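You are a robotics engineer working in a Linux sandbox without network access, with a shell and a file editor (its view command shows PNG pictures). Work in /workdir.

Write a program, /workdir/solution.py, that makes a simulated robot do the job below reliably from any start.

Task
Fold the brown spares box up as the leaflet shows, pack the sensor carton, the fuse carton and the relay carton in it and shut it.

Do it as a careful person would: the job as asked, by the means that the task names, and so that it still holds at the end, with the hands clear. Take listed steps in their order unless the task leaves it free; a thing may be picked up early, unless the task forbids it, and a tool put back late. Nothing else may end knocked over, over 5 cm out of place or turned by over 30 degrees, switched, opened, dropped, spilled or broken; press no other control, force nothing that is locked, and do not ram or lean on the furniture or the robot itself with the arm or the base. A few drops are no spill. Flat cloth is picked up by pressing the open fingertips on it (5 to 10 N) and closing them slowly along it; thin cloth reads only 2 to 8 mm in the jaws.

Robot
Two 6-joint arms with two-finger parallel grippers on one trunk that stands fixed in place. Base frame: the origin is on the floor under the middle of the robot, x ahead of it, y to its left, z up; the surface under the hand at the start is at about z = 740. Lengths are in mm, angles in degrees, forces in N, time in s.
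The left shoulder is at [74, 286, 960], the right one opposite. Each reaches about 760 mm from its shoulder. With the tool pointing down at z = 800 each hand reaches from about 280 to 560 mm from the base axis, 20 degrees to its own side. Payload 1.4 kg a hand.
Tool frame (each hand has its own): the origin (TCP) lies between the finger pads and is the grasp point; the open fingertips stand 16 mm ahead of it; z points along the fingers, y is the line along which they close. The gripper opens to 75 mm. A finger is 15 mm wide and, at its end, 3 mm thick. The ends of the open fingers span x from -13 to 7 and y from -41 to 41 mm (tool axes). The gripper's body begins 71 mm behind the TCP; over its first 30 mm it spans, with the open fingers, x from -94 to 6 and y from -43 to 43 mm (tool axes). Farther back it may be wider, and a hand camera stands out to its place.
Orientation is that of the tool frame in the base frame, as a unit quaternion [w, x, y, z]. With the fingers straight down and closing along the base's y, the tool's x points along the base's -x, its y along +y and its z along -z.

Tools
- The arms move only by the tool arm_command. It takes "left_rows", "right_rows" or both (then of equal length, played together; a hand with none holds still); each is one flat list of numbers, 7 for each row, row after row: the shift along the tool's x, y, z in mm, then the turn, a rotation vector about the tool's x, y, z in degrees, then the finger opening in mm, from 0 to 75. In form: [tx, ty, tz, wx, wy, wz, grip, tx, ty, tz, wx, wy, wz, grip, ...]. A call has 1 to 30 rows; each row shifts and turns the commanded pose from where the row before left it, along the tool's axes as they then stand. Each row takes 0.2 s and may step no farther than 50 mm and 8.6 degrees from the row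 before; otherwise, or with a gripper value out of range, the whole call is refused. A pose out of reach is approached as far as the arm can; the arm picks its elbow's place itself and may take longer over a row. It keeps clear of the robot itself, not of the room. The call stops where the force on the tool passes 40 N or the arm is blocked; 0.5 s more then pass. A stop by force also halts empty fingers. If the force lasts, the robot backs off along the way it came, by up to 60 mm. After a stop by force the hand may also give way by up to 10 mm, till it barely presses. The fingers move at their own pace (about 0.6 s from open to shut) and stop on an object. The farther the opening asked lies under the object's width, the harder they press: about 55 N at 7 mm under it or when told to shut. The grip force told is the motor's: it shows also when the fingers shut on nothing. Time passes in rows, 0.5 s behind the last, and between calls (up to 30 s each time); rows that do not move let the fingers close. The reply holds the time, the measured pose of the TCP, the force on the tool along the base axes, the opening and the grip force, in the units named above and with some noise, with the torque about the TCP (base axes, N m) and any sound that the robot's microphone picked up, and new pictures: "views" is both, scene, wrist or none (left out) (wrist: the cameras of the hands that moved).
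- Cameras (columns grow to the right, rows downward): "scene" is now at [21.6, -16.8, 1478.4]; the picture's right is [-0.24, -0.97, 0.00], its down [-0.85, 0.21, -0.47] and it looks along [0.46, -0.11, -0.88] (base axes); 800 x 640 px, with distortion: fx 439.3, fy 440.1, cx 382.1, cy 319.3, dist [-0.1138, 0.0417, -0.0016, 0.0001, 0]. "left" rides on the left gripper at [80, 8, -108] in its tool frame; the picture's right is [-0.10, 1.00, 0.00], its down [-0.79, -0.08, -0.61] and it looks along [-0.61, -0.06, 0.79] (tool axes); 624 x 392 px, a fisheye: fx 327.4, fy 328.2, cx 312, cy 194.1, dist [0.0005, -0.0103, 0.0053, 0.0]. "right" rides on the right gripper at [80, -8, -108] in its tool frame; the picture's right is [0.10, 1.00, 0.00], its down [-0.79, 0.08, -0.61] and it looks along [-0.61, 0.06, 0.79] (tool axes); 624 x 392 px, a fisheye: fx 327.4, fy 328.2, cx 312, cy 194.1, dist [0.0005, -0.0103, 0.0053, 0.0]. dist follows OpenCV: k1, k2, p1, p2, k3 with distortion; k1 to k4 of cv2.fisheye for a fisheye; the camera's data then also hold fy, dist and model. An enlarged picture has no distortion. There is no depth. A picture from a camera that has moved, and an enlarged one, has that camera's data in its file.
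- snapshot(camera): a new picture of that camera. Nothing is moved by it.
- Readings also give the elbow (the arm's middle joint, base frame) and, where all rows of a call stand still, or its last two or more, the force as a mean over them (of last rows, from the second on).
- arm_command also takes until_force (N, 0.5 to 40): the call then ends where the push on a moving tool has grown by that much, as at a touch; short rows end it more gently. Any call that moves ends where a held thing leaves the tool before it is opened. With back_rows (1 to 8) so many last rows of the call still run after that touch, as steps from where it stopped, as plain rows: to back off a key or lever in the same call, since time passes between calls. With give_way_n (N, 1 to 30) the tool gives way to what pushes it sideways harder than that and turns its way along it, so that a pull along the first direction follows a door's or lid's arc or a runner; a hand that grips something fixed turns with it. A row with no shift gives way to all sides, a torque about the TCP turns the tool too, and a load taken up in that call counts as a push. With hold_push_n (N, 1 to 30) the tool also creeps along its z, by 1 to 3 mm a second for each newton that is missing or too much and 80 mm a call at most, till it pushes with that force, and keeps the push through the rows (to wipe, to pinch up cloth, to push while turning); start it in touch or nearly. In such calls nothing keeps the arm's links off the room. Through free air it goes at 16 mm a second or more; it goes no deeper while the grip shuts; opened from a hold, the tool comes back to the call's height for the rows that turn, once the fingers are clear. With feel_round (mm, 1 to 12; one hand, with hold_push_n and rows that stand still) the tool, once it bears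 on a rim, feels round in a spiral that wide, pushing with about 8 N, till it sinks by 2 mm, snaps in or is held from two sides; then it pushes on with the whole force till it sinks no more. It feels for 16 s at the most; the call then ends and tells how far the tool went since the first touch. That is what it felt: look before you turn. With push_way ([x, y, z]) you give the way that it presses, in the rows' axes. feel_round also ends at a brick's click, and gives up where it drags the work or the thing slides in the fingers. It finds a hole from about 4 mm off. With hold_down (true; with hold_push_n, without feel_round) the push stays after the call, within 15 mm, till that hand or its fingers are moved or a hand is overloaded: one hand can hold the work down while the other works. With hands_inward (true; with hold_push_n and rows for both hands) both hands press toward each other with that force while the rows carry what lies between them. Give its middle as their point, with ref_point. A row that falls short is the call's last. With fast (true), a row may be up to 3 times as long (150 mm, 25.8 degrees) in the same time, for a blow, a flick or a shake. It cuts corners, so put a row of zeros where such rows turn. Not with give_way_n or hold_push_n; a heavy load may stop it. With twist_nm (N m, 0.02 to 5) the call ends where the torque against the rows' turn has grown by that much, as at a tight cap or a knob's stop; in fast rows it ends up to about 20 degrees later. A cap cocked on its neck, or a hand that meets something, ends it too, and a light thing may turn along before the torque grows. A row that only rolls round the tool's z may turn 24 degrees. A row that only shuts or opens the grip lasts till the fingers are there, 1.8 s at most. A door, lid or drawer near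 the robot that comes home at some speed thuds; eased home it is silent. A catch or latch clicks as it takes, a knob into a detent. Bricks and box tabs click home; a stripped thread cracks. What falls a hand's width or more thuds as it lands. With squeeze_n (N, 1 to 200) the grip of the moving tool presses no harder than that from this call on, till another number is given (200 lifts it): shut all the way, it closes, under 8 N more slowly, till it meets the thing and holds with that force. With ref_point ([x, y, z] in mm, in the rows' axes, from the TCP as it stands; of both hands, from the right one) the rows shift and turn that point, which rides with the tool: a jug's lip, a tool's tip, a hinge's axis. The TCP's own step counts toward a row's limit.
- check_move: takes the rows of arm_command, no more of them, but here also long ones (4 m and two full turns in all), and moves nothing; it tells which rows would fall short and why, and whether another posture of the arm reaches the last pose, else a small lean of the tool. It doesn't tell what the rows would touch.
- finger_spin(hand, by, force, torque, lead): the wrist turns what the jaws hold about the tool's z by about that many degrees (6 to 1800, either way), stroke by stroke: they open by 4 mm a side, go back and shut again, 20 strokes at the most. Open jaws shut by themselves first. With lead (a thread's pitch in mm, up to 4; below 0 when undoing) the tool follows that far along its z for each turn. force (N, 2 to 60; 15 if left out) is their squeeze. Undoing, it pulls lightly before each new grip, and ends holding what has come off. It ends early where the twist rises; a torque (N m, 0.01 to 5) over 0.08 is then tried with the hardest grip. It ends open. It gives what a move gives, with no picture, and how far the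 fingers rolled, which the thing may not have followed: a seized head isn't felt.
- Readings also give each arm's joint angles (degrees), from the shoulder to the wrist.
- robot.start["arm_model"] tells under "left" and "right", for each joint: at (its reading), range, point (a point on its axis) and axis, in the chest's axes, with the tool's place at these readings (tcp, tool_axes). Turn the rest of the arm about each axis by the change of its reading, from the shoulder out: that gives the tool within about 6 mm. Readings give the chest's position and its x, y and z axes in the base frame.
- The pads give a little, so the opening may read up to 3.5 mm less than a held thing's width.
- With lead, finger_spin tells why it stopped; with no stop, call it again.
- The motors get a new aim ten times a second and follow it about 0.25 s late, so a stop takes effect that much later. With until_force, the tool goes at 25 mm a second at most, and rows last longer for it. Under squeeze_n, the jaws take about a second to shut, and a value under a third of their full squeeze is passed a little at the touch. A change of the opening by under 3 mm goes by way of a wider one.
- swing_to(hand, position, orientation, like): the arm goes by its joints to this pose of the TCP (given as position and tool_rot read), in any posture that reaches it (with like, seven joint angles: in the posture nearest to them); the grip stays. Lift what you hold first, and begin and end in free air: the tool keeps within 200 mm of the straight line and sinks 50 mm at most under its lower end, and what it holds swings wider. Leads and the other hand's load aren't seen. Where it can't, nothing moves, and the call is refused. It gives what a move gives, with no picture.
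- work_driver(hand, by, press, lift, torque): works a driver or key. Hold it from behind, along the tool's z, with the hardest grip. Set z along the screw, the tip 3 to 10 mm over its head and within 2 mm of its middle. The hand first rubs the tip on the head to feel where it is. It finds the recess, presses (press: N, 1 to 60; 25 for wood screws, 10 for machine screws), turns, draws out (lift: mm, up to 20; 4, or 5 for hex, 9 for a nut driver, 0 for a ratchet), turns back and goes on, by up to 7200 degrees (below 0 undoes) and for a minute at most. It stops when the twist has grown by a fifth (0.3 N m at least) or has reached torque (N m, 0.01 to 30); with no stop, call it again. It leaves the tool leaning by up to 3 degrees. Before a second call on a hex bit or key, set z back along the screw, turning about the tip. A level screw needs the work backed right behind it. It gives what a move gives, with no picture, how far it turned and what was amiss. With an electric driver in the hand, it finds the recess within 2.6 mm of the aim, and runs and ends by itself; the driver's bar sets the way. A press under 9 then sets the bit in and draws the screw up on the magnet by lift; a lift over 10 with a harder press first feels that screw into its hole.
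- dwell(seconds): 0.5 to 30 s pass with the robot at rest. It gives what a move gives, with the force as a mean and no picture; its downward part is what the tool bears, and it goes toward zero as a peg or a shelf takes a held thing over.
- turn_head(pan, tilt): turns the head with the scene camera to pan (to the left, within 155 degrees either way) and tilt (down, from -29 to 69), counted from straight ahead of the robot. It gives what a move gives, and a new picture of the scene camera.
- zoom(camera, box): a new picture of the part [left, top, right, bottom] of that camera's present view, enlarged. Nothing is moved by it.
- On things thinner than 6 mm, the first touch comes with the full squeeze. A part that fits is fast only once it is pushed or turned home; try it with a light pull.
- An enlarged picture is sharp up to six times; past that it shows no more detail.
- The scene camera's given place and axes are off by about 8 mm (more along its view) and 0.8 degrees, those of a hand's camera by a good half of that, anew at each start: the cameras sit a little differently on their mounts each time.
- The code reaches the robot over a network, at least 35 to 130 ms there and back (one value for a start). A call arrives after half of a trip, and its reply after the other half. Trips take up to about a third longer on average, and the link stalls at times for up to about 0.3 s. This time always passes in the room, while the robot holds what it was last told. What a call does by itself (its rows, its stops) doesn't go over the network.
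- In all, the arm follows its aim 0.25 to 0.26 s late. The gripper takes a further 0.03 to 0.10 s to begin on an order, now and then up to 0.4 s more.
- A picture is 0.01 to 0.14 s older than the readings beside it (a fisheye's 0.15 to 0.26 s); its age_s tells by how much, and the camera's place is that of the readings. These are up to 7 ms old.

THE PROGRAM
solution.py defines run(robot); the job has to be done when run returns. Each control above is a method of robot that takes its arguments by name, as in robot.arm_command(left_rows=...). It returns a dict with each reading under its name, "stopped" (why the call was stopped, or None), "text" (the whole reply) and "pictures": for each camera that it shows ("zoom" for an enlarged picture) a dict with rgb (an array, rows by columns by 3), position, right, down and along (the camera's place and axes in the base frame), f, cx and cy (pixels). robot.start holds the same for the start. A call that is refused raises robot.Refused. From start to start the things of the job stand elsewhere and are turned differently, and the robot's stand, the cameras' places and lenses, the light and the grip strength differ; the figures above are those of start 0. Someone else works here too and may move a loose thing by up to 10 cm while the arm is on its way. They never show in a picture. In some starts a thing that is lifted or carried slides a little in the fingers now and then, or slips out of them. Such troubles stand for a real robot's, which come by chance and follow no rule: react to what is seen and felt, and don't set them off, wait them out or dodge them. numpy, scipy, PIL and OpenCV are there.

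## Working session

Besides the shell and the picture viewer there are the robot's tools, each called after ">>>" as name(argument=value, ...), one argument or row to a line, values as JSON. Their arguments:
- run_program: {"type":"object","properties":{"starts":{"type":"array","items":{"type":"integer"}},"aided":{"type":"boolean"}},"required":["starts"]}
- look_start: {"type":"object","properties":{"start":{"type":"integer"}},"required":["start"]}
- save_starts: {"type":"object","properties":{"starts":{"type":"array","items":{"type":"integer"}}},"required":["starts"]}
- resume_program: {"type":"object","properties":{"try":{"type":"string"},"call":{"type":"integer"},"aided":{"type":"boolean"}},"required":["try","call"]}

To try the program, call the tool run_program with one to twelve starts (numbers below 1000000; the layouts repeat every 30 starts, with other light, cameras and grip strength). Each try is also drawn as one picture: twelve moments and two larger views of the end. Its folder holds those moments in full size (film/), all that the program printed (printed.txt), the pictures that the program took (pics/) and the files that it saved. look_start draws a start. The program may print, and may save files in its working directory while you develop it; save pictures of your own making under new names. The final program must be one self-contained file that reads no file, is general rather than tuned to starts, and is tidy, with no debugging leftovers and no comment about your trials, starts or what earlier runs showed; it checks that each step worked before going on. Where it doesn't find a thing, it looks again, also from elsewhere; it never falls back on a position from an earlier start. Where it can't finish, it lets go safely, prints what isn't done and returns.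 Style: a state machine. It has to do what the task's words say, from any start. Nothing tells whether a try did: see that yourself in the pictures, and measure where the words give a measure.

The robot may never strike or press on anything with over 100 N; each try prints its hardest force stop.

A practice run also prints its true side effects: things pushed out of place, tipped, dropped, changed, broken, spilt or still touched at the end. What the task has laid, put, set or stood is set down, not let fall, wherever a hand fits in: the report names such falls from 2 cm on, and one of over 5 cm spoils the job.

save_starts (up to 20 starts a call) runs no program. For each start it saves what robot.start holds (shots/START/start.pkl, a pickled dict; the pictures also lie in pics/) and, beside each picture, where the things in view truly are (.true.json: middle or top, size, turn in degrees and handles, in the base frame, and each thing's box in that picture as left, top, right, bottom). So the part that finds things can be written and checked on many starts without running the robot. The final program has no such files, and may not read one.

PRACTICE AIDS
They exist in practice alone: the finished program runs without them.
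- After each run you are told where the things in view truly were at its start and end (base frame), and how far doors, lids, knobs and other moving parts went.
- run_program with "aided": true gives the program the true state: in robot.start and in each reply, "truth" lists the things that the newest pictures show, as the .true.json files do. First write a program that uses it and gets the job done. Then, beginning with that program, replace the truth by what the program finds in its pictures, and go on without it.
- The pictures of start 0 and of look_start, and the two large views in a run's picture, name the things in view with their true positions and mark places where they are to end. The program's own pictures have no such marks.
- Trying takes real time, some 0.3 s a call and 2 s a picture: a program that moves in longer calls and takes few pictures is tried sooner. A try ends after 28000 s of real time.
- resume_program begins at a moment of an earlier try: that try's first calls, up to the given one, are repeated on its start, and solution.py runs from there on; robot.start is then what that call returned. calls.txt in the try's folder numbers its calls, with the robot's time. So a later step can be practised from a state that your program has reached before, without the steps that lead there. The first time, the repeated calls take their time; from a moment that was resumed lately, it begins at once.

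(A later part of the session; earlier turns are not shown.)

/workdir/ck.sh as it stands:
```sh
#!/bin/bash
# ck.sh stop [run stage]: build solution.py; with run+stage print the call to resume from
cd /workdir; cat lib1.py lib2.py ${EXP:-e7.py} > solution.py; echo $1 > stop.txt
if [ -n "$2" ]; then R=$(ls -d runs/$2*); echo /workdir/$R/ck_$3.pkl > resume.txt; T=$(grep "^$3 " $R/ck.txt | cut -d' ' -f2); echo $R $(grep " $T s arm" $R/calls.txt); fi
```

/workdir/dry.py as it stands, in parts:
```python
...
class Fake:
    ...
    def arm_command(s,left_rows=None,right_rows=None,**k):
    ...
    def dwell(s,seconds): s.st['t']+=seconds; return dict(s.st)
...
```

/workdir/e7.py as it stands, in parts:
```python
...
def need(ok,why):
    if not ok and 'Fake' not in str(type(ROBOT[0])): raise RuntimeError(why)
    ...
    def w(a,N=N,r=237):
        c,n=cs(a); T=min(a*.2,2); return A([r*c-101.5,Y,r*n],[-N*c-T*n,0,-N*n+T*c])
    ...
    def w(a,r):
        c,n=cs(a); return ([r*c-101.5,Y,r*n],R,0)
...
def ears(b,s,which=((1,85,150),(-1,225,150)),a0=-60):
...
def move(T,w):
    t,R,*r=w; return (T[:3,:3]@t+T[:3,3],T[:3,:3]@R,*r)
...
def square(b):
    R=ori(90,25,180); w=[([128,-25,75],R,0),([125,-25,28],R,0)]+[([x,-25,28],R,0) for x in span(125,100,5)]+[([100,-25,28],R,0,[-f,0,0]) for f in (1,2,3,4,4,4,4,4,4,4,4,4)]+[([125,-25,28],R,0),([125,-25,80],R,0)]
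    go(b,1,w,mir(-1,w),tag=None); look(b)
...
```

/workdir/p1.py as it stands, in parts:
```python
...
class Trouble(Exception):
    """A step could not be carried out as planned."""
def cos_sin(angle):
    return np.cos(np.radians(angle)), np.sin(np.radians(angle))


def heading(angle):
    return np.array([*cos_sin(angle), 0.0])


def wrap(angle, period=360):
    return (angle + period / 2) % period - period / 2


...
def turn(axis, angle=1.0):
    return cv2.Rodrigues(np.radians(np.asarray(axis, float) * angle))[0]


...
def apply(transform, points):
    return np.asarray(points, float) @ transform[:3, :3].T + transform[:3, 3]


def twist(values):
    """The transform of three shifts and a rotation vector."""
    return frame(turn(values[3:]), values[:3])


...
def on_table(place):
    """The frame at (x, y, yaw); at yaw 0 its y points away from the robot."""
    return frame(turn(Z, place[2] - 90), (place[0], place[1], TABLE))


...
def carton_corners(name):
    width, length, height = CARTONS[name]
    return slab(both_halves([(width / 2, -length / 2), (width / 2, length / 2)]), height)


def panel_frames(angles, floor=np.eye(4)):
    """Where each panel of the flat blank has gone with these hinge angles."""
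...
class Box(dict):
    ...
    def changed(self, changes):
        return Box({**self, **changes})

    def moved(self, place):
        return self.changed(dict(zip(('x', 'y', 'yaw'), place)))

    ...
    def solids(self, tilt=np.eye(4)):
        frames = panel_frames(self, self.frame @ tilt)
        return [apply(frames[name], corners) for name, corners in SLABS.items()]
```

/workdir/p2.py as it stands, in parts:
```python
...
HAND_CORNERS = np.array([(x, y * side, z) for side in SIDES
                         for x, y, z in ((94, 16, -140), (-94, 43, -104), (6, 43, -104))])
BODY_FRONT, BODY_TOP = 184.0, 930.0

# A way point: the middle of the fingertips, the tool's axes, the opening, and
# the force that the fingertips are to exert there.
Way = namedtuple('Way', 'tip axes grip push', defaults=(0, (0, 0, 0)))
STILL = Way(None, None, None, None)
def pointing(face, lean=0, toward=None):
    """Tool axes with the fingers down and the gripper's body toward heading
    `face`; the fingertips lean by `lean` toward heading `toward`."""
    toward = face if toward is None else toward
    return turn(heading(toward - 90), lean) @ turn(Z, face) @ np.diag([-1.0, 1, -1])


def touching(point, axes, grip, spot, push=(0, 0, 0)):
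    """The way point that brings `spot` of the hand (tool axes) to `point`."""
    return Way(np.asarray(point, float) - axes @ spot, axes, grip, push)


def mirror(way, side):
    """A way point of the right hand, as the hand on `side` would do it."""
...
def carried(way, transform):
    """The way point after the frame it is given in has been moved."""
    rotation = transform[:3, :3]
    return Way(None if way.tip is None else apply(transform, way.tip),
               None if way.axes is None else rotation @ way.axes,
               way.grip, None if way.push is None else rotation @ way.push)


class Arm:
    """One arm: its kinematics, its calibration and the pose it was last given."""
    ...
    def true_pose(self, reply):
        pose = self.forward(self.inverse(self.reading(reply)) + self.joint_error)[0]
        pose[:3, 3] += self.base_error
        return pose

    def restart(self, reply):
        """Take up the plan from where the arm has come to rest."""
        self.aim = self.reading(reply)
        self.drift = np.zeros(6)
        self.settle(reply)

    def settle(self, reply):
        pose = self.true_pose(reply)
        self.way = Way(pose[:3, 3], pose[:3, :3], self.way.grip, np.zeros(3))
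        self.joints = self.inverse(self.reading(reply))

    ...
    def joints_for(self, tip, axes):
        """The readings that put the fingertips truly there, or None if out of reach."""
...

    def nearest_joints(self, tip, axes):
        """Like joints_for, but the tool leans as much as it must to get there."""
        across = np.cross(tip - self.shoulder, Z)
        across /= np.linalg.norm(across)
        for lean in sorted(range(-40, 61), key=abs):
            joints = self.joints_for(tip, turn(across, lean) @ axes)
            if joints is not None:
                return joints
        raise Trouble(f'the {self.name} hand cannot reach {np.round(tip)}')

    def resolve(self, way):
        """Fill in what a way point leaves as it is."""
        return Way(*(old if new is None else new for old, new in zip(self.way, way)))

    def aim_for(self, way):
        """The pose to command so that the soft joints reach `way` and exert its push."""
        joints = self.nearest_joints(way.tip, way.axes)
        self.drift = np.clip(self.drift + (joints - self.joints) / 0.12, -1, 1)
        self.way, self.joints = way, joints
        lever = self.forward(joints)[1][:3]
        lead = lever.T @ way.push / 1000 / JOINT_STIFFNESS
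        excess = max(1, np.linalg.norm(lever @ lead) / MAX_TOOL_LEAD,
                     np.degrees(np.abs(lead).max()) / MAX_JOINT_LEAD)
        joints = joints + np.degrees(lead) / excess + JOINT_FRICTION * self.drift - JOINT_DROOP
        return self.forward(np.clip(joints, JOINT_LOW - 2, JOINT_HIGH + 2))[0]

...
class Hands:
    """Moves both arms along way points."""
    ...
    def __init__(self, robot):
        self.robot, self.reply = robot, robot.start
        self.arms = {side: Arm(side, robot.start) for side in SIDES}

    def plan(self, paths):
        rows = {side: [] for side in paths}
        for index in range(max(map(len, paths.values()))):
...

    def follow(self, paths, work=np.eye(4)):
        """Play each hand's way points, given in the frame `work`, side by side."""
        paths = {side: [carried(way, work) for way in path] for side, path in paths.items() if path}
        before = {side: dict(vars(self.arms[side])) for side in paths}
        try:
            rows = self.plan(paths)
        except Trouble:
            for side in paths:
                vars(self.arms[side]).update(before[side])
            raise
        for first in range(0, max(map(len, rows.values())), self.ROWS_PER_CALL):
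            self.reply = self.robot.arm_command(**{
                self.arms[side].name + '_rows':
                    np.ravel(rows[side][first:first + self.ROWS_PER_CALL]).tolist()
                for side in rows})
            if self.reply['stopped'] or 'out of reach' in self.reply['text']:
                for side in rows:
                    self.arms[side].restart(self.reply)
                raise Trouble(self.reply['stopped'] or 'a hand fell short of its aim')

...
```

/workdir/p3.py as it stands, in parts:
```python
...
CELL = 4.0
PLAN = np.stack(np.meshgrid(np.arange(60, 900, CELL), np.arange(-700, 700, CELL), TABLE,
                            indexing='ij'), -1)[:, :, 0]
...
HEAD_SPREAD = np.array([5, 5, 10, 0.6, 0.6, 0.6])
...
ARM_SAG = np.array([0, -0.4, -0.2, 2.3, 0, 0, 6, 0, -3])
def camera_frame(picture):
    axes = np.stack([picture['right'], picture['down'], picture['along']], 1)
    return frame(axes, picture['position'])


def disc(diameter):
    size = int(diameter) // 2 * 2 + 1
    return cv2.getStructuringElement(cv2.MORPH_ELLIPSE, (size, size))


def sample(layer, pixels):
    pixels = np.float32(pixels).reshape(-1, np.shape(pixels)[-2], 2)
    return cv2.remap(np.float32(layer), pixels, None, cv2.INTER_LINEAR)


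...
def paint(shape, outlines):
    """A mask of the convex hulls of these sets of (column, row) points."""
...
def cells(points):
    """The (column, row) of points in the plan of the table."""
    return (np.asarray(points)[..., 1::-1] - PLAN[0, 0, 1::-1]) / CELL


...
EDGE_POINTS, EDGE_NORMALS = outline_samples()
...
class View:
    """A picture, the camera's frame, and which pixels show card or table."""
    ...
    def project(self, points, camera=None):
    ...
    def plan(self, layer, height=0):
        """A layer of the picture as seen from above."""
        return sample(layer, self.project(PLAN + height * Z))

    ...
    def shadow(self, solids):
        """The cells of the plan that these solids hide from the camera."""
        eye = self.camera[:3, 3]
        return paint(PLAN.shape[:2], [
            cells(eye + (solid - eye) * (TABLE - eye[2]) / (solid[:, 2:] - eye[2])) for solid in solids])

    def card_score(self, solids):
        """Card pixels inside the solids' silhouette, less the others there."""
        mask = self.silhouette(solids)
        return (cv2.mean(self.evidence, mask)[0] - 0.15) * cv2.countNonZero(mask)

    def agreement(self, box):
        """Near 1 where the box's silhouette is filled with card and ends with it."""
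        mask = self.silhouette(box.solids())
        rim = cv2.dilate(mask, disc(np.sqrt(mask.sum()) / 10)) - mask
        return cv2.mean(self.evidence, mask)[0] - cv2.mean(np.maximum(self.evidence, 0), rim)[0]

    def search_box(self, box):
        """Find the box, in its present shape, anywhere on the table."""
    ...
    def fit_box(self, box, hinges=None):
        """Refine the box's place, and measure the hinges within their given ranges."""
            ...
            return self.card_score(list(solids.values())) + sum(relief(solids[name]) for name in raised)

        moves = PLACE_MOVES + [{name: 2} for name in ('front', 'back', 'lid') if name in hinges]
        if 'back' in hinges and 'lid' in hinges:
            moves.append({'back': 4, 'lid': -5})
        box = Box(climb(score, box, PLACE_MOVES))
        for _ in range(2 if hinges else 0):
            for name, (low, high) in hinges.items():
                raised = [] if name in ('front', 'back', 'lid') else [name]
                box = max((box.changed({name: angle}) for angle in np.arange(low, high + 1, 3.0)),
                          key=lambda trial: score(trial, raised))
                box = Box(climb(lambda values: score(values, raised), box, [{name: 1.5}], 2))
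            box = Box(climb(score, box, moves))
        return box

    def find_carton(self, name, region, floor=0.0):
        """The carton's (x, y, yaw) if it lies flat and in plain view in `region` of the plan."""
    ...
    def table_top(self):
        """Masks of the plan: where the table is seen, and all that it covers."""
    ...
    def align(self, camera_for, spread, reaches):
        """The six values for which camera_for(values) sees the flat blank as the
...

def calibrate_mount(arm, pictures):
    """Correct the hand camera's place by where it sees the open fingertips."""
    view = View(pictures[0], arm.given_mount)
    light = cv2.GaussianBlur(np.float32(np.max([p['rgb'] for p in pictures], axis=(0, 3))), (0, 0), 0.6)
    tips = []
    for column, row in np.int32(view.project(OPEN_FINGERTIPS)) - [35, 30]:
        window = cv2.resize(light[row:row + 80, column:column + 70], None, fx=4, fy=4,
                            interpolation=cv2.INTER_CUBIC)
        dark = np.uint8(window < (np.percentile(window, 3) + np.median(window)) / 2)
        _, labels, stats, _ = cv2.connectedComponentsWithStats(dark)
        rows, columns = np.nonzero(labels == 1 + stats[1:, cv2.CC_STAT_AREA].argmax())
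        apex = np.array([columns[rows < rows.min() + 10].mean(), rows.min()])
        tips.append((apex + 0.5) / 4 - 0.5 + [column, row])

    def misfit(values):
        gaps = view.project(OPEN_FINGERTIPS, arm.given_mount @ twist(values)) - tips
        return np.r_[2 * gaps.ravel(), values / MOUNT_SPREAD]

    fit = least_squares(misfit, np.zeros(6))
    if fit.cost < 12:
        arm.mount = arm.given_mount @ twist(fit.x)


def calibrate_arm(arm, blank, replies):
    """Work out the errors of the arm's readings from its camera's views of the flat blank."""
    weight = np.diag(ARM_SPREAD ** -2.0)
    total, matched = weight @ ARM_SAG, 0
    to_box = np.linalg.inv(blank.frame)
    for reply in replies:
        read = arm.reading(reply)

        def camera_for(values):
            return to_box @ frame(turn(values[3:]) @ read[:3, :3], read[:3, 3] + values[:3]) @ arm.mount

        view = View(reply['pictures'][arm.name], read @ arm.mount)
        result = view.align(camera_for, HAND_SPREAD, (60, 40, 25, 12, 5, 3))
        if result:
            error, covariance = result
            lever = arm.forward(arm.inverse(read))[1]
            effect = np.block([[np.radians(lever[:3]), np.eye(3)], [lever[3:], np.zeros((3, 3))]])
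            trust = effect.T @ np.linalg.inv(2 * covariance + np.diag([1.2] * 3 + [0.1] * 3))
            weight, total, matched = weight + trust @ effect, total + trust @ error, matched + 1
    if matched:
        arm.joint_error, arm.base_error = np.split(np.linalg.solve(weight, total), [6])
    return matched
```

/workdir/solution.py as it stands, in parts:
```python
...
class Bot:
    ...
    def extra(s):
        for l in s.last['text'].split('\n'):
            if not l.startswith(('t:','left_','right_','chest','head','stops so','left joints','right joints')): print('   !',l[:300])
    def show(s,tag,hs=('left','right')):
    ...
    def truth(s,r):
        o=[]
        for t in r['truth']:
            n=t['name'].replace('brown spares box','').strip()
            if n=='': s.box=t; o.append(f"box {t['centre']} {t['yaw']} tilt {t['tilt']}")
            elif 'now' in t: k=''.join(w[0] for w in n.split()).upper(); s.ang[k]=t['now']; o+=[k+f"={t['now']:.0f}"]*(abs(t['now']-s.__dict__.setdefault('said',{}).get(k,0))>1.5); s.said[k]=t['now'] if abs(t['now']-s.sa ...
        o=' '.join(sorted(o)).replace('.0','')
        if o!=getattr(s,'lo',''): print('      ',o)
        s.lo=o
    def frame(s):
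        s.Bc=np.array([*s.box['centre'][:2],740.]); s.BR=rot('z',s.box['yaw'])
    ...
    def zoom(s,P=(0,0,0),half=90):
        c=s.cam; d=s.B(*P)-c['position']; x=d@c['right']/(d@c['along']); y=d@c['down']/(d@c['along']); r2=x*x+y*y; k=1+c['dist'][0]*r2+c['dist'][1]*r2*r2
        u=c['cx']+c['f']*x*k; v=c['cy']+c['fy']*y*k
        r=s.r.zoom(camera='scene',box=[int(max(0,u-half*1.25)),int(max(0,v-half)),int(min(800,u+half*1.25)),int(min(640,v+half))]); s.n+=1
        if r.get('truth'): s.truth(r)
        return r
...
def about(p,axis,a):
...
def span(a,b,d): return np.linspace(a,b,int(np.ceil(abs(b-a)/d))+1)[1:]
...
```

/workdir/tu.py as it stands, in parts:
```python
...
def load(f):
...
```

View /workdir/shots/11/pics/000_scene.png

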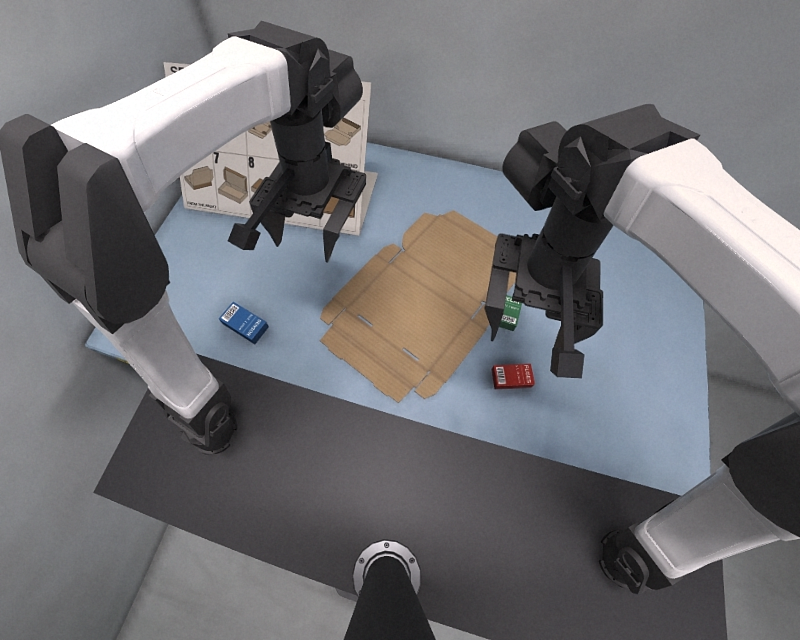

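```bash
cd /workdir && python - <<'EOF'
s=open('p2.py').read()
a=s.index('    def nearest_joints'); b=s.index('    def resolve')
s=s[:a]+'''    def nearest_joints(self, tip, axes, most=60):
        """Like joints_for, but the tool leans by up to `most` to get there."""
        across = np.cross(tip - self.shoulder, Z)
        across /= np.linalg.norm(across)
        for lean in sorted(range(-most, most + 1), key=abs):
            joints = self.joints_for(tip, turn(across, lean) @ axes)
            if joints is not None:
                return joints
        return None

'''+s[b:]
s=s.replace('''        joints = self.nearest_joints(way.tip, way.axes)
''','''        joints = self.nearest_joints(way.tip, way.axes)
        if joints is None:
            raise Trouble(f'the {self.name} hand cannot reach {np.round(way.tip)}')
''')
s=s.replace("        self.arms = {side: Arm(side, robot.start) for side in SIDES}\n","        self.arms = {side: Arm(side, robot.start) for side in SIDES}\n        self.clicks = 0\n        self.laden = None\n")
a=s.index('    def follow')
s=s[:a]+'''    def follow(self, paths, work=np.eye(4), **options):
        """Play each hand's way points, given in the frame `work`, side by side."""
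        paths = {side: [carried(way, work) for way in path] for side, path in paths.items() if path}
        before = {side: dict(vars(self.arms[side])) for side in paths}
        try:
            rows = self.plan(paths)
        except Trouble:
            for side in paths:
                vars(self.arms[side]).update(before[side])
            raise
        total = max(map(len, rows.values()))
        for first in range(0, total, self.ROWS_PER_CALL):
            last = first + self.ROWS_PER_CALL
            self.send({side: rows[side][first:last] for side in rows}, options if last >= total else {})

    def send(self, rows, options):
        lists = {self.arms[side].name + '_rows': np.ravel(rows[side]).tolist() for side in rows}
        try:
            self.reply = self.robot.arm_command(**lists, **options)
            self.clicks += (self.reply.get('heard') or '').count('click')
            failure = self.reply['stopped'] or ('out of reach' in self.reply['text'] and 'out of reach')
        except self.robot.Refused as refusal:
            failure = str(refusal)
        if failure:
            for side in rows:
                self.arms[side].restart(self.reply)
            raise Trouble(failure)

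    def player(self, work, side=RIGHT):
        """A function that plays paths written for the right hand leading and the
        left one helping; with side LEFT it plays their mirror image."""
        def play(lead=(), helper=(), **options):
            self.follow({side: [mirror(way, side) for way in lead],
                         -side: [mirror(way, side) for way in helper]}, work, **options)
        return play

    def both(self, path, work, **options):
        """The right hand follows the path and the left one its mirror image."""
        self.player(work)(path, [mirror(way, LEFT) for way in path], **options)

    def wait(self, seconds):
        self.reply = self.robot.dwell(seconds=seconds)

    def squeeze(self, side):
        return self.reply[self.arms[side].name + '_gripper_force']

    def let_go(self):
        """Set down what is carried, stop pushing, open the fingers and draw them clear."""
        if self.laden:
            tip, axes, grip, _ = self.arms[self.laden].way
            side, self.laden = self.laden, None
            if self.squeeze(side) > HOLDING:
                self.follow({side: [Way((*tip[:2], z), axes, grip) for z in span(tip[2], TABLE, 6)]})
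        paths = {}
        for side, arm in self.arms.items():
            tip, axes, grip, _ = arm.way
            wide, back = min(75, grip + 20), tip - 40 * axes[:, 2]
            paths[side] = [Way(tip, axes, grip), Way(tip, axes, wide), STILL, Way(back, axes, wide),
                           Way((*back[:2], np.clip(back[2], TABLE + 110, TABLE + 220)), axes, wide)]
        self.follow(paths)
'''
s=s.replace("BODY_FRONT, BODY_TOP = 184.0, 930.0\n","BODY_FRONT, BODY_TOP = 184.0, 930.0\nHOLDING = 6.0\n")
open('p2.py','w').write(s)
s=open('p3.py').read()
s=s.replace("    if matched:\n        arm.joint_error","    arm.joint_error")
s=s.replace('''        return cv2.mean(self.evidence, mask)[0] - cv2.mean(np.maximum''','''        filling = np.where(sum(self.tints.values()), 1, self.evidence)
        return cv2.mean(filling, mask)[0] - cv2.mean(np.maximum''')
s=s.replace("raised = [] if name in ('front', 'back', 'lid') else [name]","raised = [name] if name == 'flap' or isinstance(name, tuple) else []")
open('p3.py','w').write(s)
EOF
cat > p4.py <<'EOF'
# --------------------------------------------------------------- the scene

ROBOT_FRAME = on_table((0, 0, 0))
LOOKOUTS = ((345, 240, 200), (200, 300, 230))
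SOLID_HEIGHT = 40.0


def distances(mask):
    """For each cell of the plan, how far off the nearest cell of the mask is."""
    return CELL * cv2.distanceTransform(np.uint8(mask == 0), cv2.DIST_L2, 5)


def least(layer, points):
    """The smallest value that a layer of the plan has under these points."""
    return sample(layer, cells(np.reshape(points, (-1, 3)))).min()


def carton_solid(name, place):
    return apply(on_table(place), carton_corners(name))


class Scene:
    """What is known of the table and the things on it, and the looks that tell it."""

    def __init__(self, robot, hands):
        self.robot, self.hands = robot, hands
        self.head_fix = np.eye(4)
        self.box, self.cartons = Box.flat(), {}
        self.overview = self.view = None
        self.table = self.obstacles = self.front = None

    def head_view(self, picture):
        return View(picture, self.head_fix @ camera_frame(picture))

    def hand_view(self, side):
        arm, reply = self.hands.arms[side], self.hands.reply
        return View(reply['pictures'][arm.name], arm.true_pose(reply) @ arm.mount)

    def wide_view(self):
        return self.head_view(self.robot.snapshot(camera='scene')['pictures']['scene'])

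    def close_view(self, box):
        half = np.array([152, 122])
        middle = self.overview.project(apply(box.frame, (0, 50, 0)))
        middle = np.clip(middle, half, self.overview.evidence.shape[::-1] - half)
        corners = np.r_[middle - half, middle + half].astype(int).tolist()
        return self.head_view(self.robot.zoom(camera='scene', box=corners)['pictures']['zoom'])

    def stand_back(self, lookout=LOOKOUTS[0], **options):
        self.hands.both([Way(lookout, pointing(90), 75), STILL], ROBOT_FRAME, **options)

    def stand_by(self, box):
        """Bring the hands to where they hide nothing of the box."""
        corners = apply(np.linalg.inv(ROBOT_FRAME), np.vstack(box.solids()))
        ahead, height = np.clip(box['x'] - 20, 330, 390), max(110, corners[:, 2].max() + 40)
        self.hands.follow({side: [mirror(Way(
            (np.clip((side * corners[:, 0]).max() + 70, 130, 380), ahead, height),
            pointing(90, 25, 180)), side)] for side in SIDES}, ROBOT_FRAME)

    def survey(self, attempt):
        """Find the blank, the table, the cartons and whatever else stands there."""
        self.stand_back(LOOKOUTS[attempt % len(LOOKOUTS)])
        picture = self.robot.turn_head(pan=0, tilt=61 - 3 * attempt)['pictures']['scene']
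        self.overview = self.view = self.head_view(picture)
        self.box = self.view.search_box(self.box)
        if self.view.agreement(self.box) < 0.6:
            raise Trouble('the blank is not in view')
        self.calibrate([self.robot.start])
        seen, self.table = self.view.table_top()
        self.front = PLAN[self.table & (np.abs(PLAN[..., 1]) < 50), 0].min()
        self.find_cartons(CARTONS, self.view)
        things = self.box.solids() + [carton_solid(*item) for item in self.cartons.items()]
        free = np.uint8(seen) | cv2.dilate(self.view.shadow(things), disc(9))
        free = cv2.morphologyEx(free, cv2.MORPH_CLOSE, disc(11))
        self.obstacles = (free == 0) & (PLAN[..., 0] > np.maximum(430, 1.15 * np.abs(PLAN[..., 1])))

    def calibrate(self, replies):
        """Bring the head camera and both arms into accord over the flat blank.
        Returns how many of its pictures the less successful hand could use."""
        view, arms, to_box = self.view, self.hands.arms.values(), np.linalg.inv(self.box.frame)
        result = view.align(lambda values: to_box @ view.camera @ twist(values), HEAD_SPREAD, (5, 3))
        if not result:
            raise Trouble("the blank's outline is not clear")
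        for arm in arms:
            calibrate_mount(arm, [reply['pictures'][arm.name] for reply in [self.robot.start, *replies]])
        matched = min([calibrate_arm(arm, self.box, replies) for arm in arms])
        shift = (ARM_SAG[6:] - np.mean([arm.base_error for arm in arms], 0)) * [1, 1, 0]
        for arm in arms:
            arm.base_error = arm.base_error + shift
            arm.settle(self.hands.reply)
        self.box = self.box.moved(self.box.place + shift)
        view.camera = frame(origin=shift) @ view.camera @ twist(result[0])
        self.head_fix = view.camera @ np.linalg.inv(camera_frame(view.lens))
        return matched

    def look(self, hinges=None, expected=None):
        """Measure the box's place and the given hinges. It is either as
        expected, or as it was, or else it is searched for."""
        guesses = [expected, self.box] if expected else [self.box]
        self.stand_by(guesses[0])
        if self.measure(guesses, hinges):
            return
        self.stand_back()
        view = self.wide_view()
        if not self.measure([view.search_box(guess) for guess in guesses], hinges):
            raise Trouble('the box does not look as it should')

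    def measure(self, guesses, hinges):
        self.view = self.close_view(guesses[0])
        box = max((self.view.fit_box(guess, hinges) for guess in guesses),
                  key=lambda fitted: self.view.card_score(fitted.solids()))
        if self.view.agreement(box) < 0.86:
            return False
        self.box = box
        return True

    def is_tilted(self, side):
        """Whether the blank is raised on this side, over the other side's crease."""
        view = self.close_view(self.box)
        scores = {angle: view.card_score(self.box.changed({('side', -side): angle}).solids(
            about(-side * HALF_WIDTH * X, -side * Y, angle))) for angle in range(0, 50, 5)}
        return max(scores, key=scores.get) >= 30

    def viewpoints(self, first):
        yield first or self.wide_view()
        for lookout in LOOKOUTS:
            self.stand_back(lookout, views='wrist')
            yield self.wide_view()
            yield from map(self.hand_view, SIDES)

    def find_cartons(self, names, first=None):
        missing = set(names)
        for view in self.viewpoints(first):
            for name in sorted(missing):
                place = view.find_carton(name, self.table)
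                if place is not None:
                    self.cartons[name] = place
                    missing.remove(name)
            if not missing:
                return
        raise Trouble(f'the {" and the ".join(sorted(missing))} carton cannot be found')

    def room(self, solids=()):
        """For each cell of the plan, the distance to the obstacles and these solids."""
        return distances(self.obstacles | paint(PLAN.shape[:2], map(cells, solids)))

    def clear_spot(self, wish, nearest, zones):
        """A place for the box, `wish` ahead of the robot if it can be, where the
        zones (how far they reach to the left and ahead) are free of obstacles."""
        def cost(spot):
            ahead, left, _ = (PLAN[self.obstacles] - spot).T
            depth = max(np.min([wide - left, far - ahead, left + 150], 0).max(initial=0)
                        for wide, far in zones)
            return 3 * depth + np.hypot(spot[0] - wish, spot[1])

        return min((np.array([x, y, 0]) for x in np.linspace(min(nearest, wish), wish, 6)
                    for y in range(-80, 1, 10)), key=cost)

    def folding_spot(self):
        return self.clear_spot(max(400, self.front + 112), max(380, self.front + 112),
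                               [(300, 110), (215, 160), (150, 290)])

    def wing_spot(self):
        return self.clear_spot(max(325, self.front + 35), max(295, self.front + 35), [(310, 280)])

    def is_packed(self, name):
        """Whether the last look shows the carton lying on the floor of the box."""
        inside = paint(PLAN.shape[:2], [cells(self.box.solids()[0])])
        place = self.view.find_carton(name, inside, CARD)
        if place is None:
            return False
        corners = apply(np.linalg.inv(self.box.frame), carton_solid(name, place))
        return bool((np.abs(corners[:, :2]) < [HALF_WIDTH + 2, HALF_DEPTH - 3]).all())


# -------------------------------------------------------- moving the cartons

SLOTS = {'sensor': -57, 'fuse': 2, 'relay': 59}
LANE = 305.0


def in_the_way(scene, solid):
    """Whether a carton lies in the lane that the box and the hands need."""
    rightmost = min(scene.folding_spot()[1] + 25, scene.wing_spot()[1] + 25, 0)
    return solid[:, 1].max() > rightmost - LANE and solid[:, 1].min() < LANE - 20


def parking_place(scene, name):
    """A free place on the table for a carton, beside the lane."""
    others = [carton_solid(*item) for item in scene.cartons.items() if item[0] != name]
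    room, edge, fixtures = scene.room(others + scene.box.solids()), distances(~scene.table), scene.room()
    side = np.sign(scene.cartons[name][1])
    offset = next(y for y in range(300, 500, 5)
                  if not in_the_way(scene, carton_solid(name, (400, side * (y - 22), 0))))

    def cost(place):
        solid = carton_solid(name, place)
        lacks = (20 - least(edge, solid), 45 - least(room, solid), 100 - least(fixtures, solid))
        return np.maximum(lacks, 0) @ [30, 20, 5] + abs(place[0] - 380) + 2 * abs(place[1])

    return min(((x, side * (offset + y), 0) for x in range(310, 521, 10) for y in range(0, 91, 15)), key=cost)


def choose_grasp(scene, arm, place):
    """The carton's frame and the tool's axes in it for the handiest grasp, if there is one."""
    room, options = scene.room(), []
    for yaw in (place[2], place[2] + 180):
        work = on_table((*place[:2], yaw))
        for lean in range(0, 31, 5):
            tip, axes, *_ = carried(Way(5 * Z, pointing(90, lean)), work)
            if arm.nearest_joints(tip, axes, 7) is not None:
                crowding = max(0, 30 - least(room, apply(frame(axes, tip), HAND_CORNERS)))
                outward = abs(wrap(yaw + 20 * np.sign(arm.shoulder[1])))
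                askew = arm.joints_for(tip, axes) is None
                options.append((abs(lean - 10) + outward / 4 + crowding + 12 * askew, work, pointing(90, lean)))
    return min(options, key=lambda option: option[0])[1:] if options else None


def hover(hands, scene, name, side):
    """Hold the open hand over a carton and measure its place with the hand's camera."""
    arm = hands.arms[side]
    for _ in range(4):
        place = scene.cartons[name]
        work, axes = choose_grasp(scene, arm, place) or (on_table((*place[:2], 0)), pointing(90, 35))
        hands.follow({side: [Way(z * Z, axes, 75) for z in (90, 62)] + [STILL]}, work, views='wrist')
        near = np.linalg.norm(PLAN[..., :2] - place[:2], axis=-1) < 170
        found = scene.hand_view(side).find_carton(name, near & scene.table)
        if found is None:
            raise Trouble(f'the {name} carton is not under the hand')
        scene.cartons[name] = found
        if np.linalg.norm((found - place)[:2]) < 20 and abs(wrap(found[2] - place[2], 180)) < 15:
            return
    raise Trouble(f'the {name} carton does not keep its place')


def pull_nearer(hands, scene, name, side):
    """Press a fingertip on a carton that is too far off to grasp, and draw it in."""
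    start = np.array([*scene.cartons[name][:2], TABLE + CARTONS[name][2]])
    way = (np.array([400, -330 * side, 0]) - start) * [1, 1, 0]
    way /= np.linalg.norm(way)
    start, axes = start - 4 * way, pointing(0, 30)
    hands.follow({side: press(start, axes, 6, 40)})
    hands.follow({side: [Way(start + by * way, axes, 0, 2.5 * way - 6 * Z) for by in span(0, 130, 8)]
                  + lift_off(start + 130 * way, axes, 60)})


def move_carton(hands, scene, name, goal, height):
    """Carry a carton to the place `goal`, passing just before it at this height."""
    side = LEFT if scene.cartons[name][1] > 0 else RIGHT
    arm, width = hands.arms[side], CARTONS[name][0]
    hover(hands, scene, name, side)
    grasp = choose_grasp(scene, arm, scene.cartons[name])
    if grasp is None:
        pull_nearer(hands, scene, name, side)
        return
    work, axes = grasp
    wide, tight, loose = width + 24, width - 6, width + 10
    hands.follow({side: [Way(z * Z, axes, wide) for z in (55, 35, 22, 12, 4, -3)]
                  + [STILL, Way(-3 * Z, axes, width + 8), Way(-3 * Z, axes, tight), STILL, STILL]}, work)
    if hands.squeeze(side) < HOLDING:
        raise Trouble(f'the fingers missed the {name} carton')
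    hands.laden = side
    hands.follow({side: [Way(z * Z, axes, tight) for z in (15, SOLID_HEIGHT)]}, work)
    start = apply(np.linalg.inv(on_table(goal)), arm.way.tip) * [1, 1, 0]
    gate = start * min(1, 170 / np.linalg.norm(start))
    hands.follow({side: [Way(gate + height * Z, axes, tight), Way(height * Z, axes, tight), STILL]
                  + [Way(z * Z, axes, tight) for z in span(height, -2, 9)] + [STILL]}, on_table(goal))
    hands.laden = None
    hands.follow({side: [Way(-2 * Z, axes, loose), STILL, STILL]
                  + [Way(z * Z, axes, loose) for z in (12, 30, 90)]}, on_table(goal))


EOF
cat > p5.py <<'EOF'
# ------------------------------------------------------------ folding moves
# Each is written for the right hand leading, in the box frame unless it says otherwise.

HOLDER = pointing(90, 28, 0)
BLANK_MIDDLE = 58 * Y
ROLLED = {'front': 90, 'top': 90, 'inner': 90,
          **{key: 90 for side in SIDES for key in (('side', side), ('ear', side, FRONT))}}


def press(point, axes, force, top):
    """Come down on a point from `top` above it and press on it."""
    return ([Way(point + z * Z, axes) for z in (top, 14, 8, 3, 0)]
            + [Way(point, axes, 0, -push * Z) for push in (min(4, force), force)])


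def lift_off(point, axes, top):
    return [Way(point, axes), Way(point + top * Z, axes)]


def pinch(point, axes, shut=0):
    """Come down astride a wall and grip it."""
    return ([Way(point + z * Z, axes, 40) for z in (70, 25, 0)]
            + [STILL, Way(point, axes, 20), Way(point, axes, shut), STILL])


def unpinch(point, axes, shut=0, top=70):
    return [Way(point, axes, shut), STILL, Way(point, axes, shut + 30), STILL,
            Way(point + top * Z, axes, shut + 30)]


def through(keys, steps):
    """Rows of numbers that run through the keys, changing by less than `steps` each."""
    keys = np.array(keys, float)
    return [row for start, end in zip(keys, keys[1:])
            for row in np.linspace(start, end, int(np.abs((end - start) / steps).max()) + 2)[1:]]


def plan_slide(scene, goal):
    """The blank's frames on a way to `goal` that keeps clear of other things,
    as far as one stroke of the hands can turn it."""
    start, angle = scene.box.place, wrap(goal[2] - scene.box['yaw'])
    first, last = (apply(on_table(place), BLANK_MIDDLE) for place in (start, goal))
    room = scene.room([carton_solid(*item) for item in scene.cartons.items()])

    def frames(detour, end=1.0, count=16):
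        return [on_table((*(first + (last - first) * part + 4 * part * (1 - part) * detour)[:2],
                          start[2] + angle * part)) @ frame(origin=-BLANK_MIDDLE)
                for part in np.linspace(0, end, count)]

    def cost(detour):
        lacks = [max(0, 25 - least(room, apply(step, EDGE_POINTS)),
                     scene.front + 80 - apply(step, BLANK_MIDDLE)[0]) for step in frames(detour)]
        return 2 * sum(lacks) + np.linalg.norm(detour)

    detour = min((np.array([x, y, 0]) for x in range(-80, 41, 20) for y in range(-80, 81, 20)), key=cost)
    share = 1 / max(1, np.ceil(abs(angle) / 66))
    length = np.linalg.norm(last - first) + 3 * np.linalg.norm(detour)
    return frames(detour, share, 3 + int(share * max(length / 12, abs(angle) / 5))), angle * share


def slide_blank(hands, scene, goal):
    """Drag the flat blank toward `goal` with a fingertip of each hand; returns where to."""
    steps, angle = plan_slide(scene, goal)
    along = np.clip(apply(np.linalg.inv(steps[0]), (420, 0, TABLE))[1], -45, 70)
    across = steps[0][:3, :3].T @ heading(-90 - angle / 2)
    down, slide, up = {}, {}, {}
    for side in SIDES:
        axes = pointing(0, 15, 40 * side)
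        track = [apply(step, along * Y + 80 * side * across + CARD * Z) for step in steps]
        ways = [(end - start) / (np.linalg.norm(end - start) + 0.2) for start, end in zip(track, track[1:])]
        down[side] = press(track[0], axes, 10, 70)
        slide[side] = [Way(point + 9 * way, axes, 0, 5 * way - 10 * Z) for point, way in zip(track[1:], ways)]
        up[side] = [Way(track[-1], axes, 0, -10 * Z)] + lift_off(track[-1], axes, 60)
    for paths in (down, slide, up):
        hands.follow(paths)
    return (*steps[-1][:2, 3], scene.box['yaw'] + angle)


def view_blank(hands, box, attempt):
    """Pictures of the flat blank from both hands in two working postures."""
    replies = []
    for point, axes in (((136, 88, 40), pointing(85, 14, 135)), ((110, 7, 40), pointing(90, 33, 180))):
        path = [Way(point + (z + 12 * attempt) * Z, axes, 75) for z in (45, 15, 0)]
        hands.both(path + [STILL, STILL], box.frame, views='wrist')
        replies.append(hands.reply)
    return replies


def crease_by_edge(hands, scene, side, grip, lean, force):
    """Hold the other side flat and raise the whole blank by friction on this side's edge."""
    play = hands.player(scene.box.frame, side)
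    hold, axes = np.array([-120, 35, CARD]), turn(Y, lean) @ turn(X, 2) @ pointing(90)

    def pad(x, z, inward=0, down=0):
        return touching((x, 35, z), axes, grip, -grip / 2 * Y, (-inward, 0, -down))

    def arc(angle, push=force, radius=237):
        (cos, sin), lift = cos_sin(angle), min(angle / 5, 2)
        return pad(radius * cos - HALF_WIDTH, radius * sin, push * cos + lift * sin, push * sin - lift * cos)

    play([pad(SIDE_EDGE + 14, z) for z in (40, 15, 8, 3, 0)]
         + [pad(SIDE_EDGE + x, 0, push, 6) for x, push in
            ((13, 0), (9, 1), (4, 2), (0, 3), (-3, 8), (-4, 12), (-4, force))],
         [Way(hold + z * Z, HOLDER) for z in (37, 12, 0)]
         + [Way(hold, HOLDER, 0, (push, 0, -26)) for push in (0, 5)])
    play([pad(SIDE_EDGE - 4, 0, force, down) for down in span(6, 0, 1)]
         + [arc(angle) for angle in [*span(0, 3, 0.5), *span(3, 17, 0.8), *span(17, 42, 1)]])
    raised = scene.is_tilted(side)
    descent = [arc(angle) for angle in span(42, 4, 2)] + [arc(3, 6), arc(3, 0, 250)] if raised else []
    play(descent + [pad(SIDE_EDGE + 10, 60)], [STILL] * (len(descent) - 2) + lift_off(hold, HOLDER, 40))
    return raised


def crease_from_below(hands, scene, side):
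    """Hold the other side flat and raise the whole blank with a finger under this side."""
    play = hands.player(scene.box.frame, side)
    hold, axes = np.array([-120, 35, CARD]), pointing(90, 35, 180)

    def arc(angle):
        cos, sin = cos_sin(angle)
        return Way((226 * cos - HALF_WIDTH, 35, 226 * sin), axes)

    play(press((155, 35, 0), axes, 4, 30), press(hold, HOLDER, 20, 30))
    play([Way((x, 35, 0), axes, 0, -4 * Z) for x in span(155, 124, 5)]
         + [arc(angle) for angle in [0, *span(0, 6, 1), *span(6, 42, 2.5)]])
    raised = scene.is_tilted(side)
    descent = [arc(angle) for angle in span(42, 3, 4)]
    play(descent + [Way((150, 35, 8), axes), Way((160, 35, 40), axes)],
         [STILL] * len(descent) + lift_off(hold, HOLDER, 40))
    return raised


def raise_side(hands, box, side):
    """Slip a finger under a side and bend it so far over that it springs back upright."""
    play = hands.player(box.frame, side)
    hold, flat = np.array([-15, 10, CARD]), pointing(90, 50, 180)

    def arc(angle, inward, onward):
        cos, sin = cos_sin(angle)
        return Way((HALF_WIDTH + 29 * cos + 3 * sin, 10, max(0, 1.5 + 29 * sin - 3 * cos)),
                   pointing(90, np.interp(angle, [20, 100], [50, 33]), 180), 0,
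                   (-inward * cos - onward * sin, 0, onward * cos - inward * sin))

    play(press((155, 10, 0), flat, 3, 40), press(hold, HOLDER, 25, 60))
    play([Way((x, 10, 0), flat, 0, -3 * Z) for x in span(155, 132, 4)]
         + [Way((132, 10, 0), flat, 0, (-push, 0, -2)) for push in span(0, 5, 1)]
         + [arc(angle, np.interp(angle, [20, 70], [5, 0]), np.interp(angle, [4, 25], [0, 6]))
            for angle in span(0, 70, 4)])
    play([arc(angle, 0, np.interp(angle, [90, 160], [7, 20])) for angle in span(70, 160, 6)])
    hands.wait(6)
    play([arc(angle, 0, np.interp(angle, [90, 160], [0, 11])) for angle in span(160, 70, 14)]
         + [Way((130, 10, 70), None)])
    play(helper=lift_off(hold, HOLDER, 70))


def fold_ears(hands, box, side, ends, attempt):
    """Sweep ears inward with a rising fingertip, far enough that they stay square."""
    play = hands.player(box.frame, side)
    hold = np.array([-35, 20, CARD])
    play([Way((135, 60, 80), pointing(85, 14, 135))], press(hold, HOLDER, 22, 70))
    for end in ends:
        axes, spot, top = ((pointing(85, 14, 135), 5 * X, 156) if end == BACK
                           else (pointing(225, 4, 135), -4 * X, 152))

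        def arc(angle, z=None):
            (cos, sin), radius = cos_sin(angle), np.interp(angle, [0, 150], [38, 31])
            point = (105 - radius * sin + 5 * cos, end * (68.2 + radius * cos + 5 * sin),
                     z or np.interp(angle, [40, 150], [10, 25]))
            return touching(point, axes, 0, spot)

        start, top = min(box['ear', side, end] - 25, 30), top + 4 * attempt
        play([arc(start, 65), arc(start, 30), arc(start)]
             + [arc(angle) for angle in span(start, top, 9)] + [STILL] * 8)
        play([arc(angle) for angle in span(top, 60, 18)] + [arc(60, 65)])
    play([Way((130, 0, 90), pointing(120))], lift_off(hold, HOLDER, 70))


def crease_wall(hands, box, end, angle, goal):
    """Hold the front or back wall flat, tip the tray over it by a side, and set it at `goal`."""
    play = hands.player(box.frame)
    wall, axes = np.array([HALF_WIDTH, 9 - 9 * end, 18]), pointing(90, 8 + 16 * end)
    hold, holder = np.array([-15, 94 * end - 3, CARD]), turn(X, 2 + 6 * end) @ pointing(0, 36)

    def tipped(by):
        return carried(Way(wall, axes, 0, -Z * min(by / 4, 5) * (end == BACK)),
                       about(np.array([0, HALF_DEPTH * end, CARD / 2]), -end * X, by))

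    play(pinch(wall, axes), press(hold, holder, 24, 70))
    play([tipped(by) for by in span(0, angle, 3)] + [STILL] * 5)
    play(helper=lift_off(hold, holder, 20) + [Way((-70, 110 * end, 40), holder),
                                              Way((-140, 120 * end, 90), pointing(50, 20, 0))])
    play([tipped(by) for by in span(angle, 0, 4)])
    hands.follow({RIGHT: unpinch(wall, axes)}, on_table(goal))


def square_sides(hands, box, attempt):
    """Nudge both sides inward past upright."""
    axes, inner = pointing(90, 25, 180), 100 - 3 * attempt
    hands.both([Way((128, -25, 75), axes)] + [Way((x, -25, 28), axes) for x in span(130, inner, 5)]
               + [Way((inner, -25, 28), axes, 0, -push * X) for push in span(0, 4, 1)] + [STILL] * 8
               + [Way((125, -25, z), axes) for z in (28, 80)], box.frame)


def roll_front(hands, box, goal):
    """Push the front wall up, roll the inner wall over the ears with the opening
    jaws, squeeze the two together and set the box at `goal`."""
    play = hands.player(box.frame)
    hold, holder = np.array([-35, 12, CARD]), pointing(90, 28, 10)
    axes, wall = turn(Y, 18) @ pointing(180, 2, 90), np.array([35, -68, 14])
    low = np.clip(84 * cos_sin(box['front'])[1] - 19, 3, 18)

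    def path(*keys):
        return [touching((35, y, z), axes, grip, -grip / 2 * Y, (0, onward, -down))
                for y, z, grip, onward, down in through(keys, 3.5)]

    play([Way((35, -166, z), axes) for z in (90, low)], press(hold, holder, 28, 70))
    play(path((-166, low, 0, 0, 0), (-140, low + 2, 0, 0, 0), (-128, 28, 0, 2, 0), (-112, 43, 0, 3, 0),
              (-95, 56, 0, 3, 0), (-73, 65, 0, 3, 0)))
    play(path((-73, 67, 0, 3, 0), (-63, 68, 12, 8, 1), (-54, 66, 24, 9, 4), (-45, 60, 36, 7, 8),
              (-40, 52, 48, 3, 11), (-39, 44, 48, 0, 12)))
    play(path((-39, 44, 48, 0, 12), (-41, 36, 48, -2, 12), (-46, 28, 48, -4, 13)))
    play(path((-46, 28, 48, -4, 13), (-50, 21, 40, -5, 14), (-54, 15, 26, -5, 14)))
    play(path((-54, 15, 26, -5, 14), (-63, 14, 10, 0, 6)) + [Way(wall, axes, 0, -6 * Z)] * 4)
    play(helper=lift_off(hold, holder, 70) + [Way((-150, 20, 90), holder)])
    hands.follow({RIGHT: [Way(wall, axes)] + unpinch(wall, axes, 6)}, on_table(goal))


def seat_tabs(hands, box, x):
    """Press on top of the front wall so that its tabs snap into the floor."""
    point, axes = np.array([x, -69, WALL_TOP]), pointing(90, 10, 180)
    hands.follow({RIGHT: press(point, axes, 25, 50) + [STILL] * 6 + lift_off(point, axes, 50)}, box.frame)


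def bend_lid_tab(play, y, hold_x, pitch, strength):
    """Hold the lid down and bend the tab whose hinge lies at x = 97 up and over."""
    hold, holder = np.array([hold_x, y - 8, CARD]), turn(X, pitch / 2) @ pointing(90, 44, 0)

    def finger(x, z, lean=52, inward=0, up=0):
        axes = turn(X, np.interp(lean, [-25, 30], [pitch, 5])) @ pointing(90, lean, 180)
        return Way((x, y, z), axes, 0, strength * np.array([-inward, 0, up]))

    def path(*keys):
        return [finger(*row) for row in through(keys, [3, 3, 6, 1, 1.5])]

    play([finger(150, 80), finger(150, 20)] + [finger(x, 9) for x in span(150, 112, 8)]
         + [finger(111, z) for z in (6, 3, 0)] + [finger(111, 0, 52, 2, -3)],
         [Way(hold + z * Z, holder) for z in (90, 60)])
    play(helper=[Way(hold + z * Z, holder, 0, -push * Z) for z, push in (
        (42, 0), (33, 0), (25, 0), (19, 2), (13, 5), (7, 8), (3, 11), (0, 14), (0, 18), (0, 22), (0, 28))])
    play(path((111, 0, 52, 2, -3), (113, 7, 52, 5, 4), (111, 15, 50, 8, 5), (106, 17, 42, 10, 3)),
         [Way(hold, holder, 0, (12 * (strength - 1) * part, 0, -28)) for part in span(0, 1, 0.08)])
    play(path((106, 17, 42, 10, 3), (100, 9, 12, 11, 0)) + [STILL] * 4)
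    play([finger(104, 10, 12, 4), finger(135, 15, 12), finger(140, 90, 12)])
    play(helper=[Way(hold + z * Z, holder) for z in (0, 12, 27, 90)] + [Way((-130, y - 60, 100), holder)])


def flatten_wing(hands, box, side, attempt):
    """Stand one finger on the lid and close the other over the raised wing."""
    play = hands.player(box.frame, side)

    def jaws(z, grip, lean=-3, inward=0, down=0):
        axes = turn(X, np.interp(lean, [-25, 30], [24, 5])) @ pointing(90, lean, 180)
        return touching((48, 188, z), axes, grip, grip / 2 * Y, (-inward, 0, -down))

    def closing(grip):
        return jaws(3, grip, np.interp(grip, [26, 34, 42, 52, 68, 75], [-7, -18, -23, -21, -5, -3]),
                    np.interp(grip, [28, 40, 55, 72], [2, 7, 7, 2]), 28)

    play([jaws(z, 75) for z in (95, 50, 40, 30, 22, 16, 11, 7, 3)] + [jaws(3, 75, down=push) for push in (4, 28)])
    play([closing(grip) for grip in span(75, 47, 3.2)])
    play([closing(grip) for grip in span(47, 26, 3.2)])
    hands.wait(4 + 4 * attempt)
    play([jaws(3, 28, -10, down=14), jaws(3, 40, -17, down=8), jaws(3, 60, -15)]
         + [jaws(z, 75, -12) for z in (5, 20, 35, 90)])


def carry_by_side(hands, box, goal):
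    """The left hand takes the box by its left side and sets it at `goal`."""
    wall, axes = np.array([-HALF_WIDTH, -15, 18]), turn(X, 8) @ pointing(90)
    hands.follow({LEFT: pinch(wall, axes)}, box.frame)
    hands.follow({LEFT: [Way(wall + 3 * Z, axes)] + unpinch(wall, axes)}, on_table(goal))


def carry_by_front(hands, box, goal):
    """The right hand takes the box by its front wall and slides it to `goal`."""
    wall, axes = np.array([0, -68, 18]), pointing(180, 12)
    hands.follow({RIGHT: pinch(wall, axes, 2)}, box.frame)
    hands.follow({RIGHT: unpinch(wall, axes, 2, 190)}, on_table(goal))


def sideways(box, shift=0):
    """The box frame turned so that x points toward the lid."""
    return box.frame @ frame(turn(Z, 90), shift * Y)


def lid_point(angle, along, outside, back=None):
    """In the sideways frame, a point by the lid when that has turned by `angle` in all."""
    back = min(angle, 90) if back is None else back
    lid = panel_frames({'back': back, 'lid': angle - back})['lid']
    _, y, z = apply(lid, (0, LID_HINGE + along, CARD / 2 - outside))
    return np.array([y, 0, z])


def raise_lid(hands, box):
    """Lift the lid from below until the back wall stands against the ears."""
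    play = hands.player(sideways(box))
    hold = np.array([-12, -20, CARD])

    def under(angle, push=2.5):
        cos, sin = cos_sin(angle)
        return Way(lid_point(angle, np.interp(angle, [20, 70], [120, 105]), 3),
                   pointing(90, np.interp(angle, [30, 120], [62, 20]), 180), 0,
                   np.array([-sin, 0, cos]) * push * (angle >= 14))

    play([Way(point, under(0).axes) for point in ((290, 0, 90), (285, 0, 22), (260, 0, 18))] + [under(7)],
         press(hold, HOLDER, 24, 80))
    play([under(angle) for angle in span(7, 108, 3)] + [STILL] * 15)
    play([under(angle, 0) for angle in span(108, 50, 8)] + [Way((240, 0, 150), None)])
    play(helper=lift_off(hold, HOLDER, 70))


def lower_lid(hands, box):
    """Hook the gripper's sloping edge behind the lid and bring it down to the front wall."""
    play = hands.player(sideways(box))
    start, backstop = box['back'] + box['lid'], pointing(90, 35, 0)

    def hook(angle, above=0):
        lean = np.interp(angle, [70, 115, 140, 156], [-8, 2, 18, 44])
        cos, sin = cos_sin(min(48 + lean, 180 - angle))
        part = np.interp(angle, [start, max(118, start + 20)], [0, 1])
        edge = lid_point(angle, LID_LENGTH, 2, box['back'] + (90 - box['back']) * part)
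        tip = edge + np.interp(angle, [130, 156], [45, 68]) * np.array([cos, 0, -sin]) + (4, 0, above)
        return Way(tip, pointing(np.interp(angle, [140, 156], [180, 100]), lean, 180), 0,
                   -4 * part * np.array([sin, 0, cos]))

    play([hook(start, above) for above in (65, 30, 10)],
         [Way((-100, 0, 70), backstop)] + press((-80, 0, 0), backstop, 12, 30))
    play([hook(angle) for angle in span(start, 156, 3)])


def tuck_flap(hands, box):
    """The left hand takes the lid over with one finger and steers the flap behind
    the front wall with the other, while the right hand backs the box."""
    play = hands.player(sideways(box))
    stop, backstop = np.array([80, -12, 0]), pointing(90, 18, 180)
    rest, tucked = np.clip(box['flap'], 40, 70), 107

    def astride(angle, flap, inward=0, down=0, above=0, wider=0):
        cos, sin = cos_sin(flap)
        on_lid = lid_point(angle, 100, 2)
        gap = on_lid - lid_point(angle, LID_LENGTH + 17 * cos + 1.5 * sin, 1.5 * cos - 17 * sin)
        grip, axes = np.linalg.norm(gap) + wider, pointing(90, np.degrees(np.arctan2(gap[2], gap[0])), 0)
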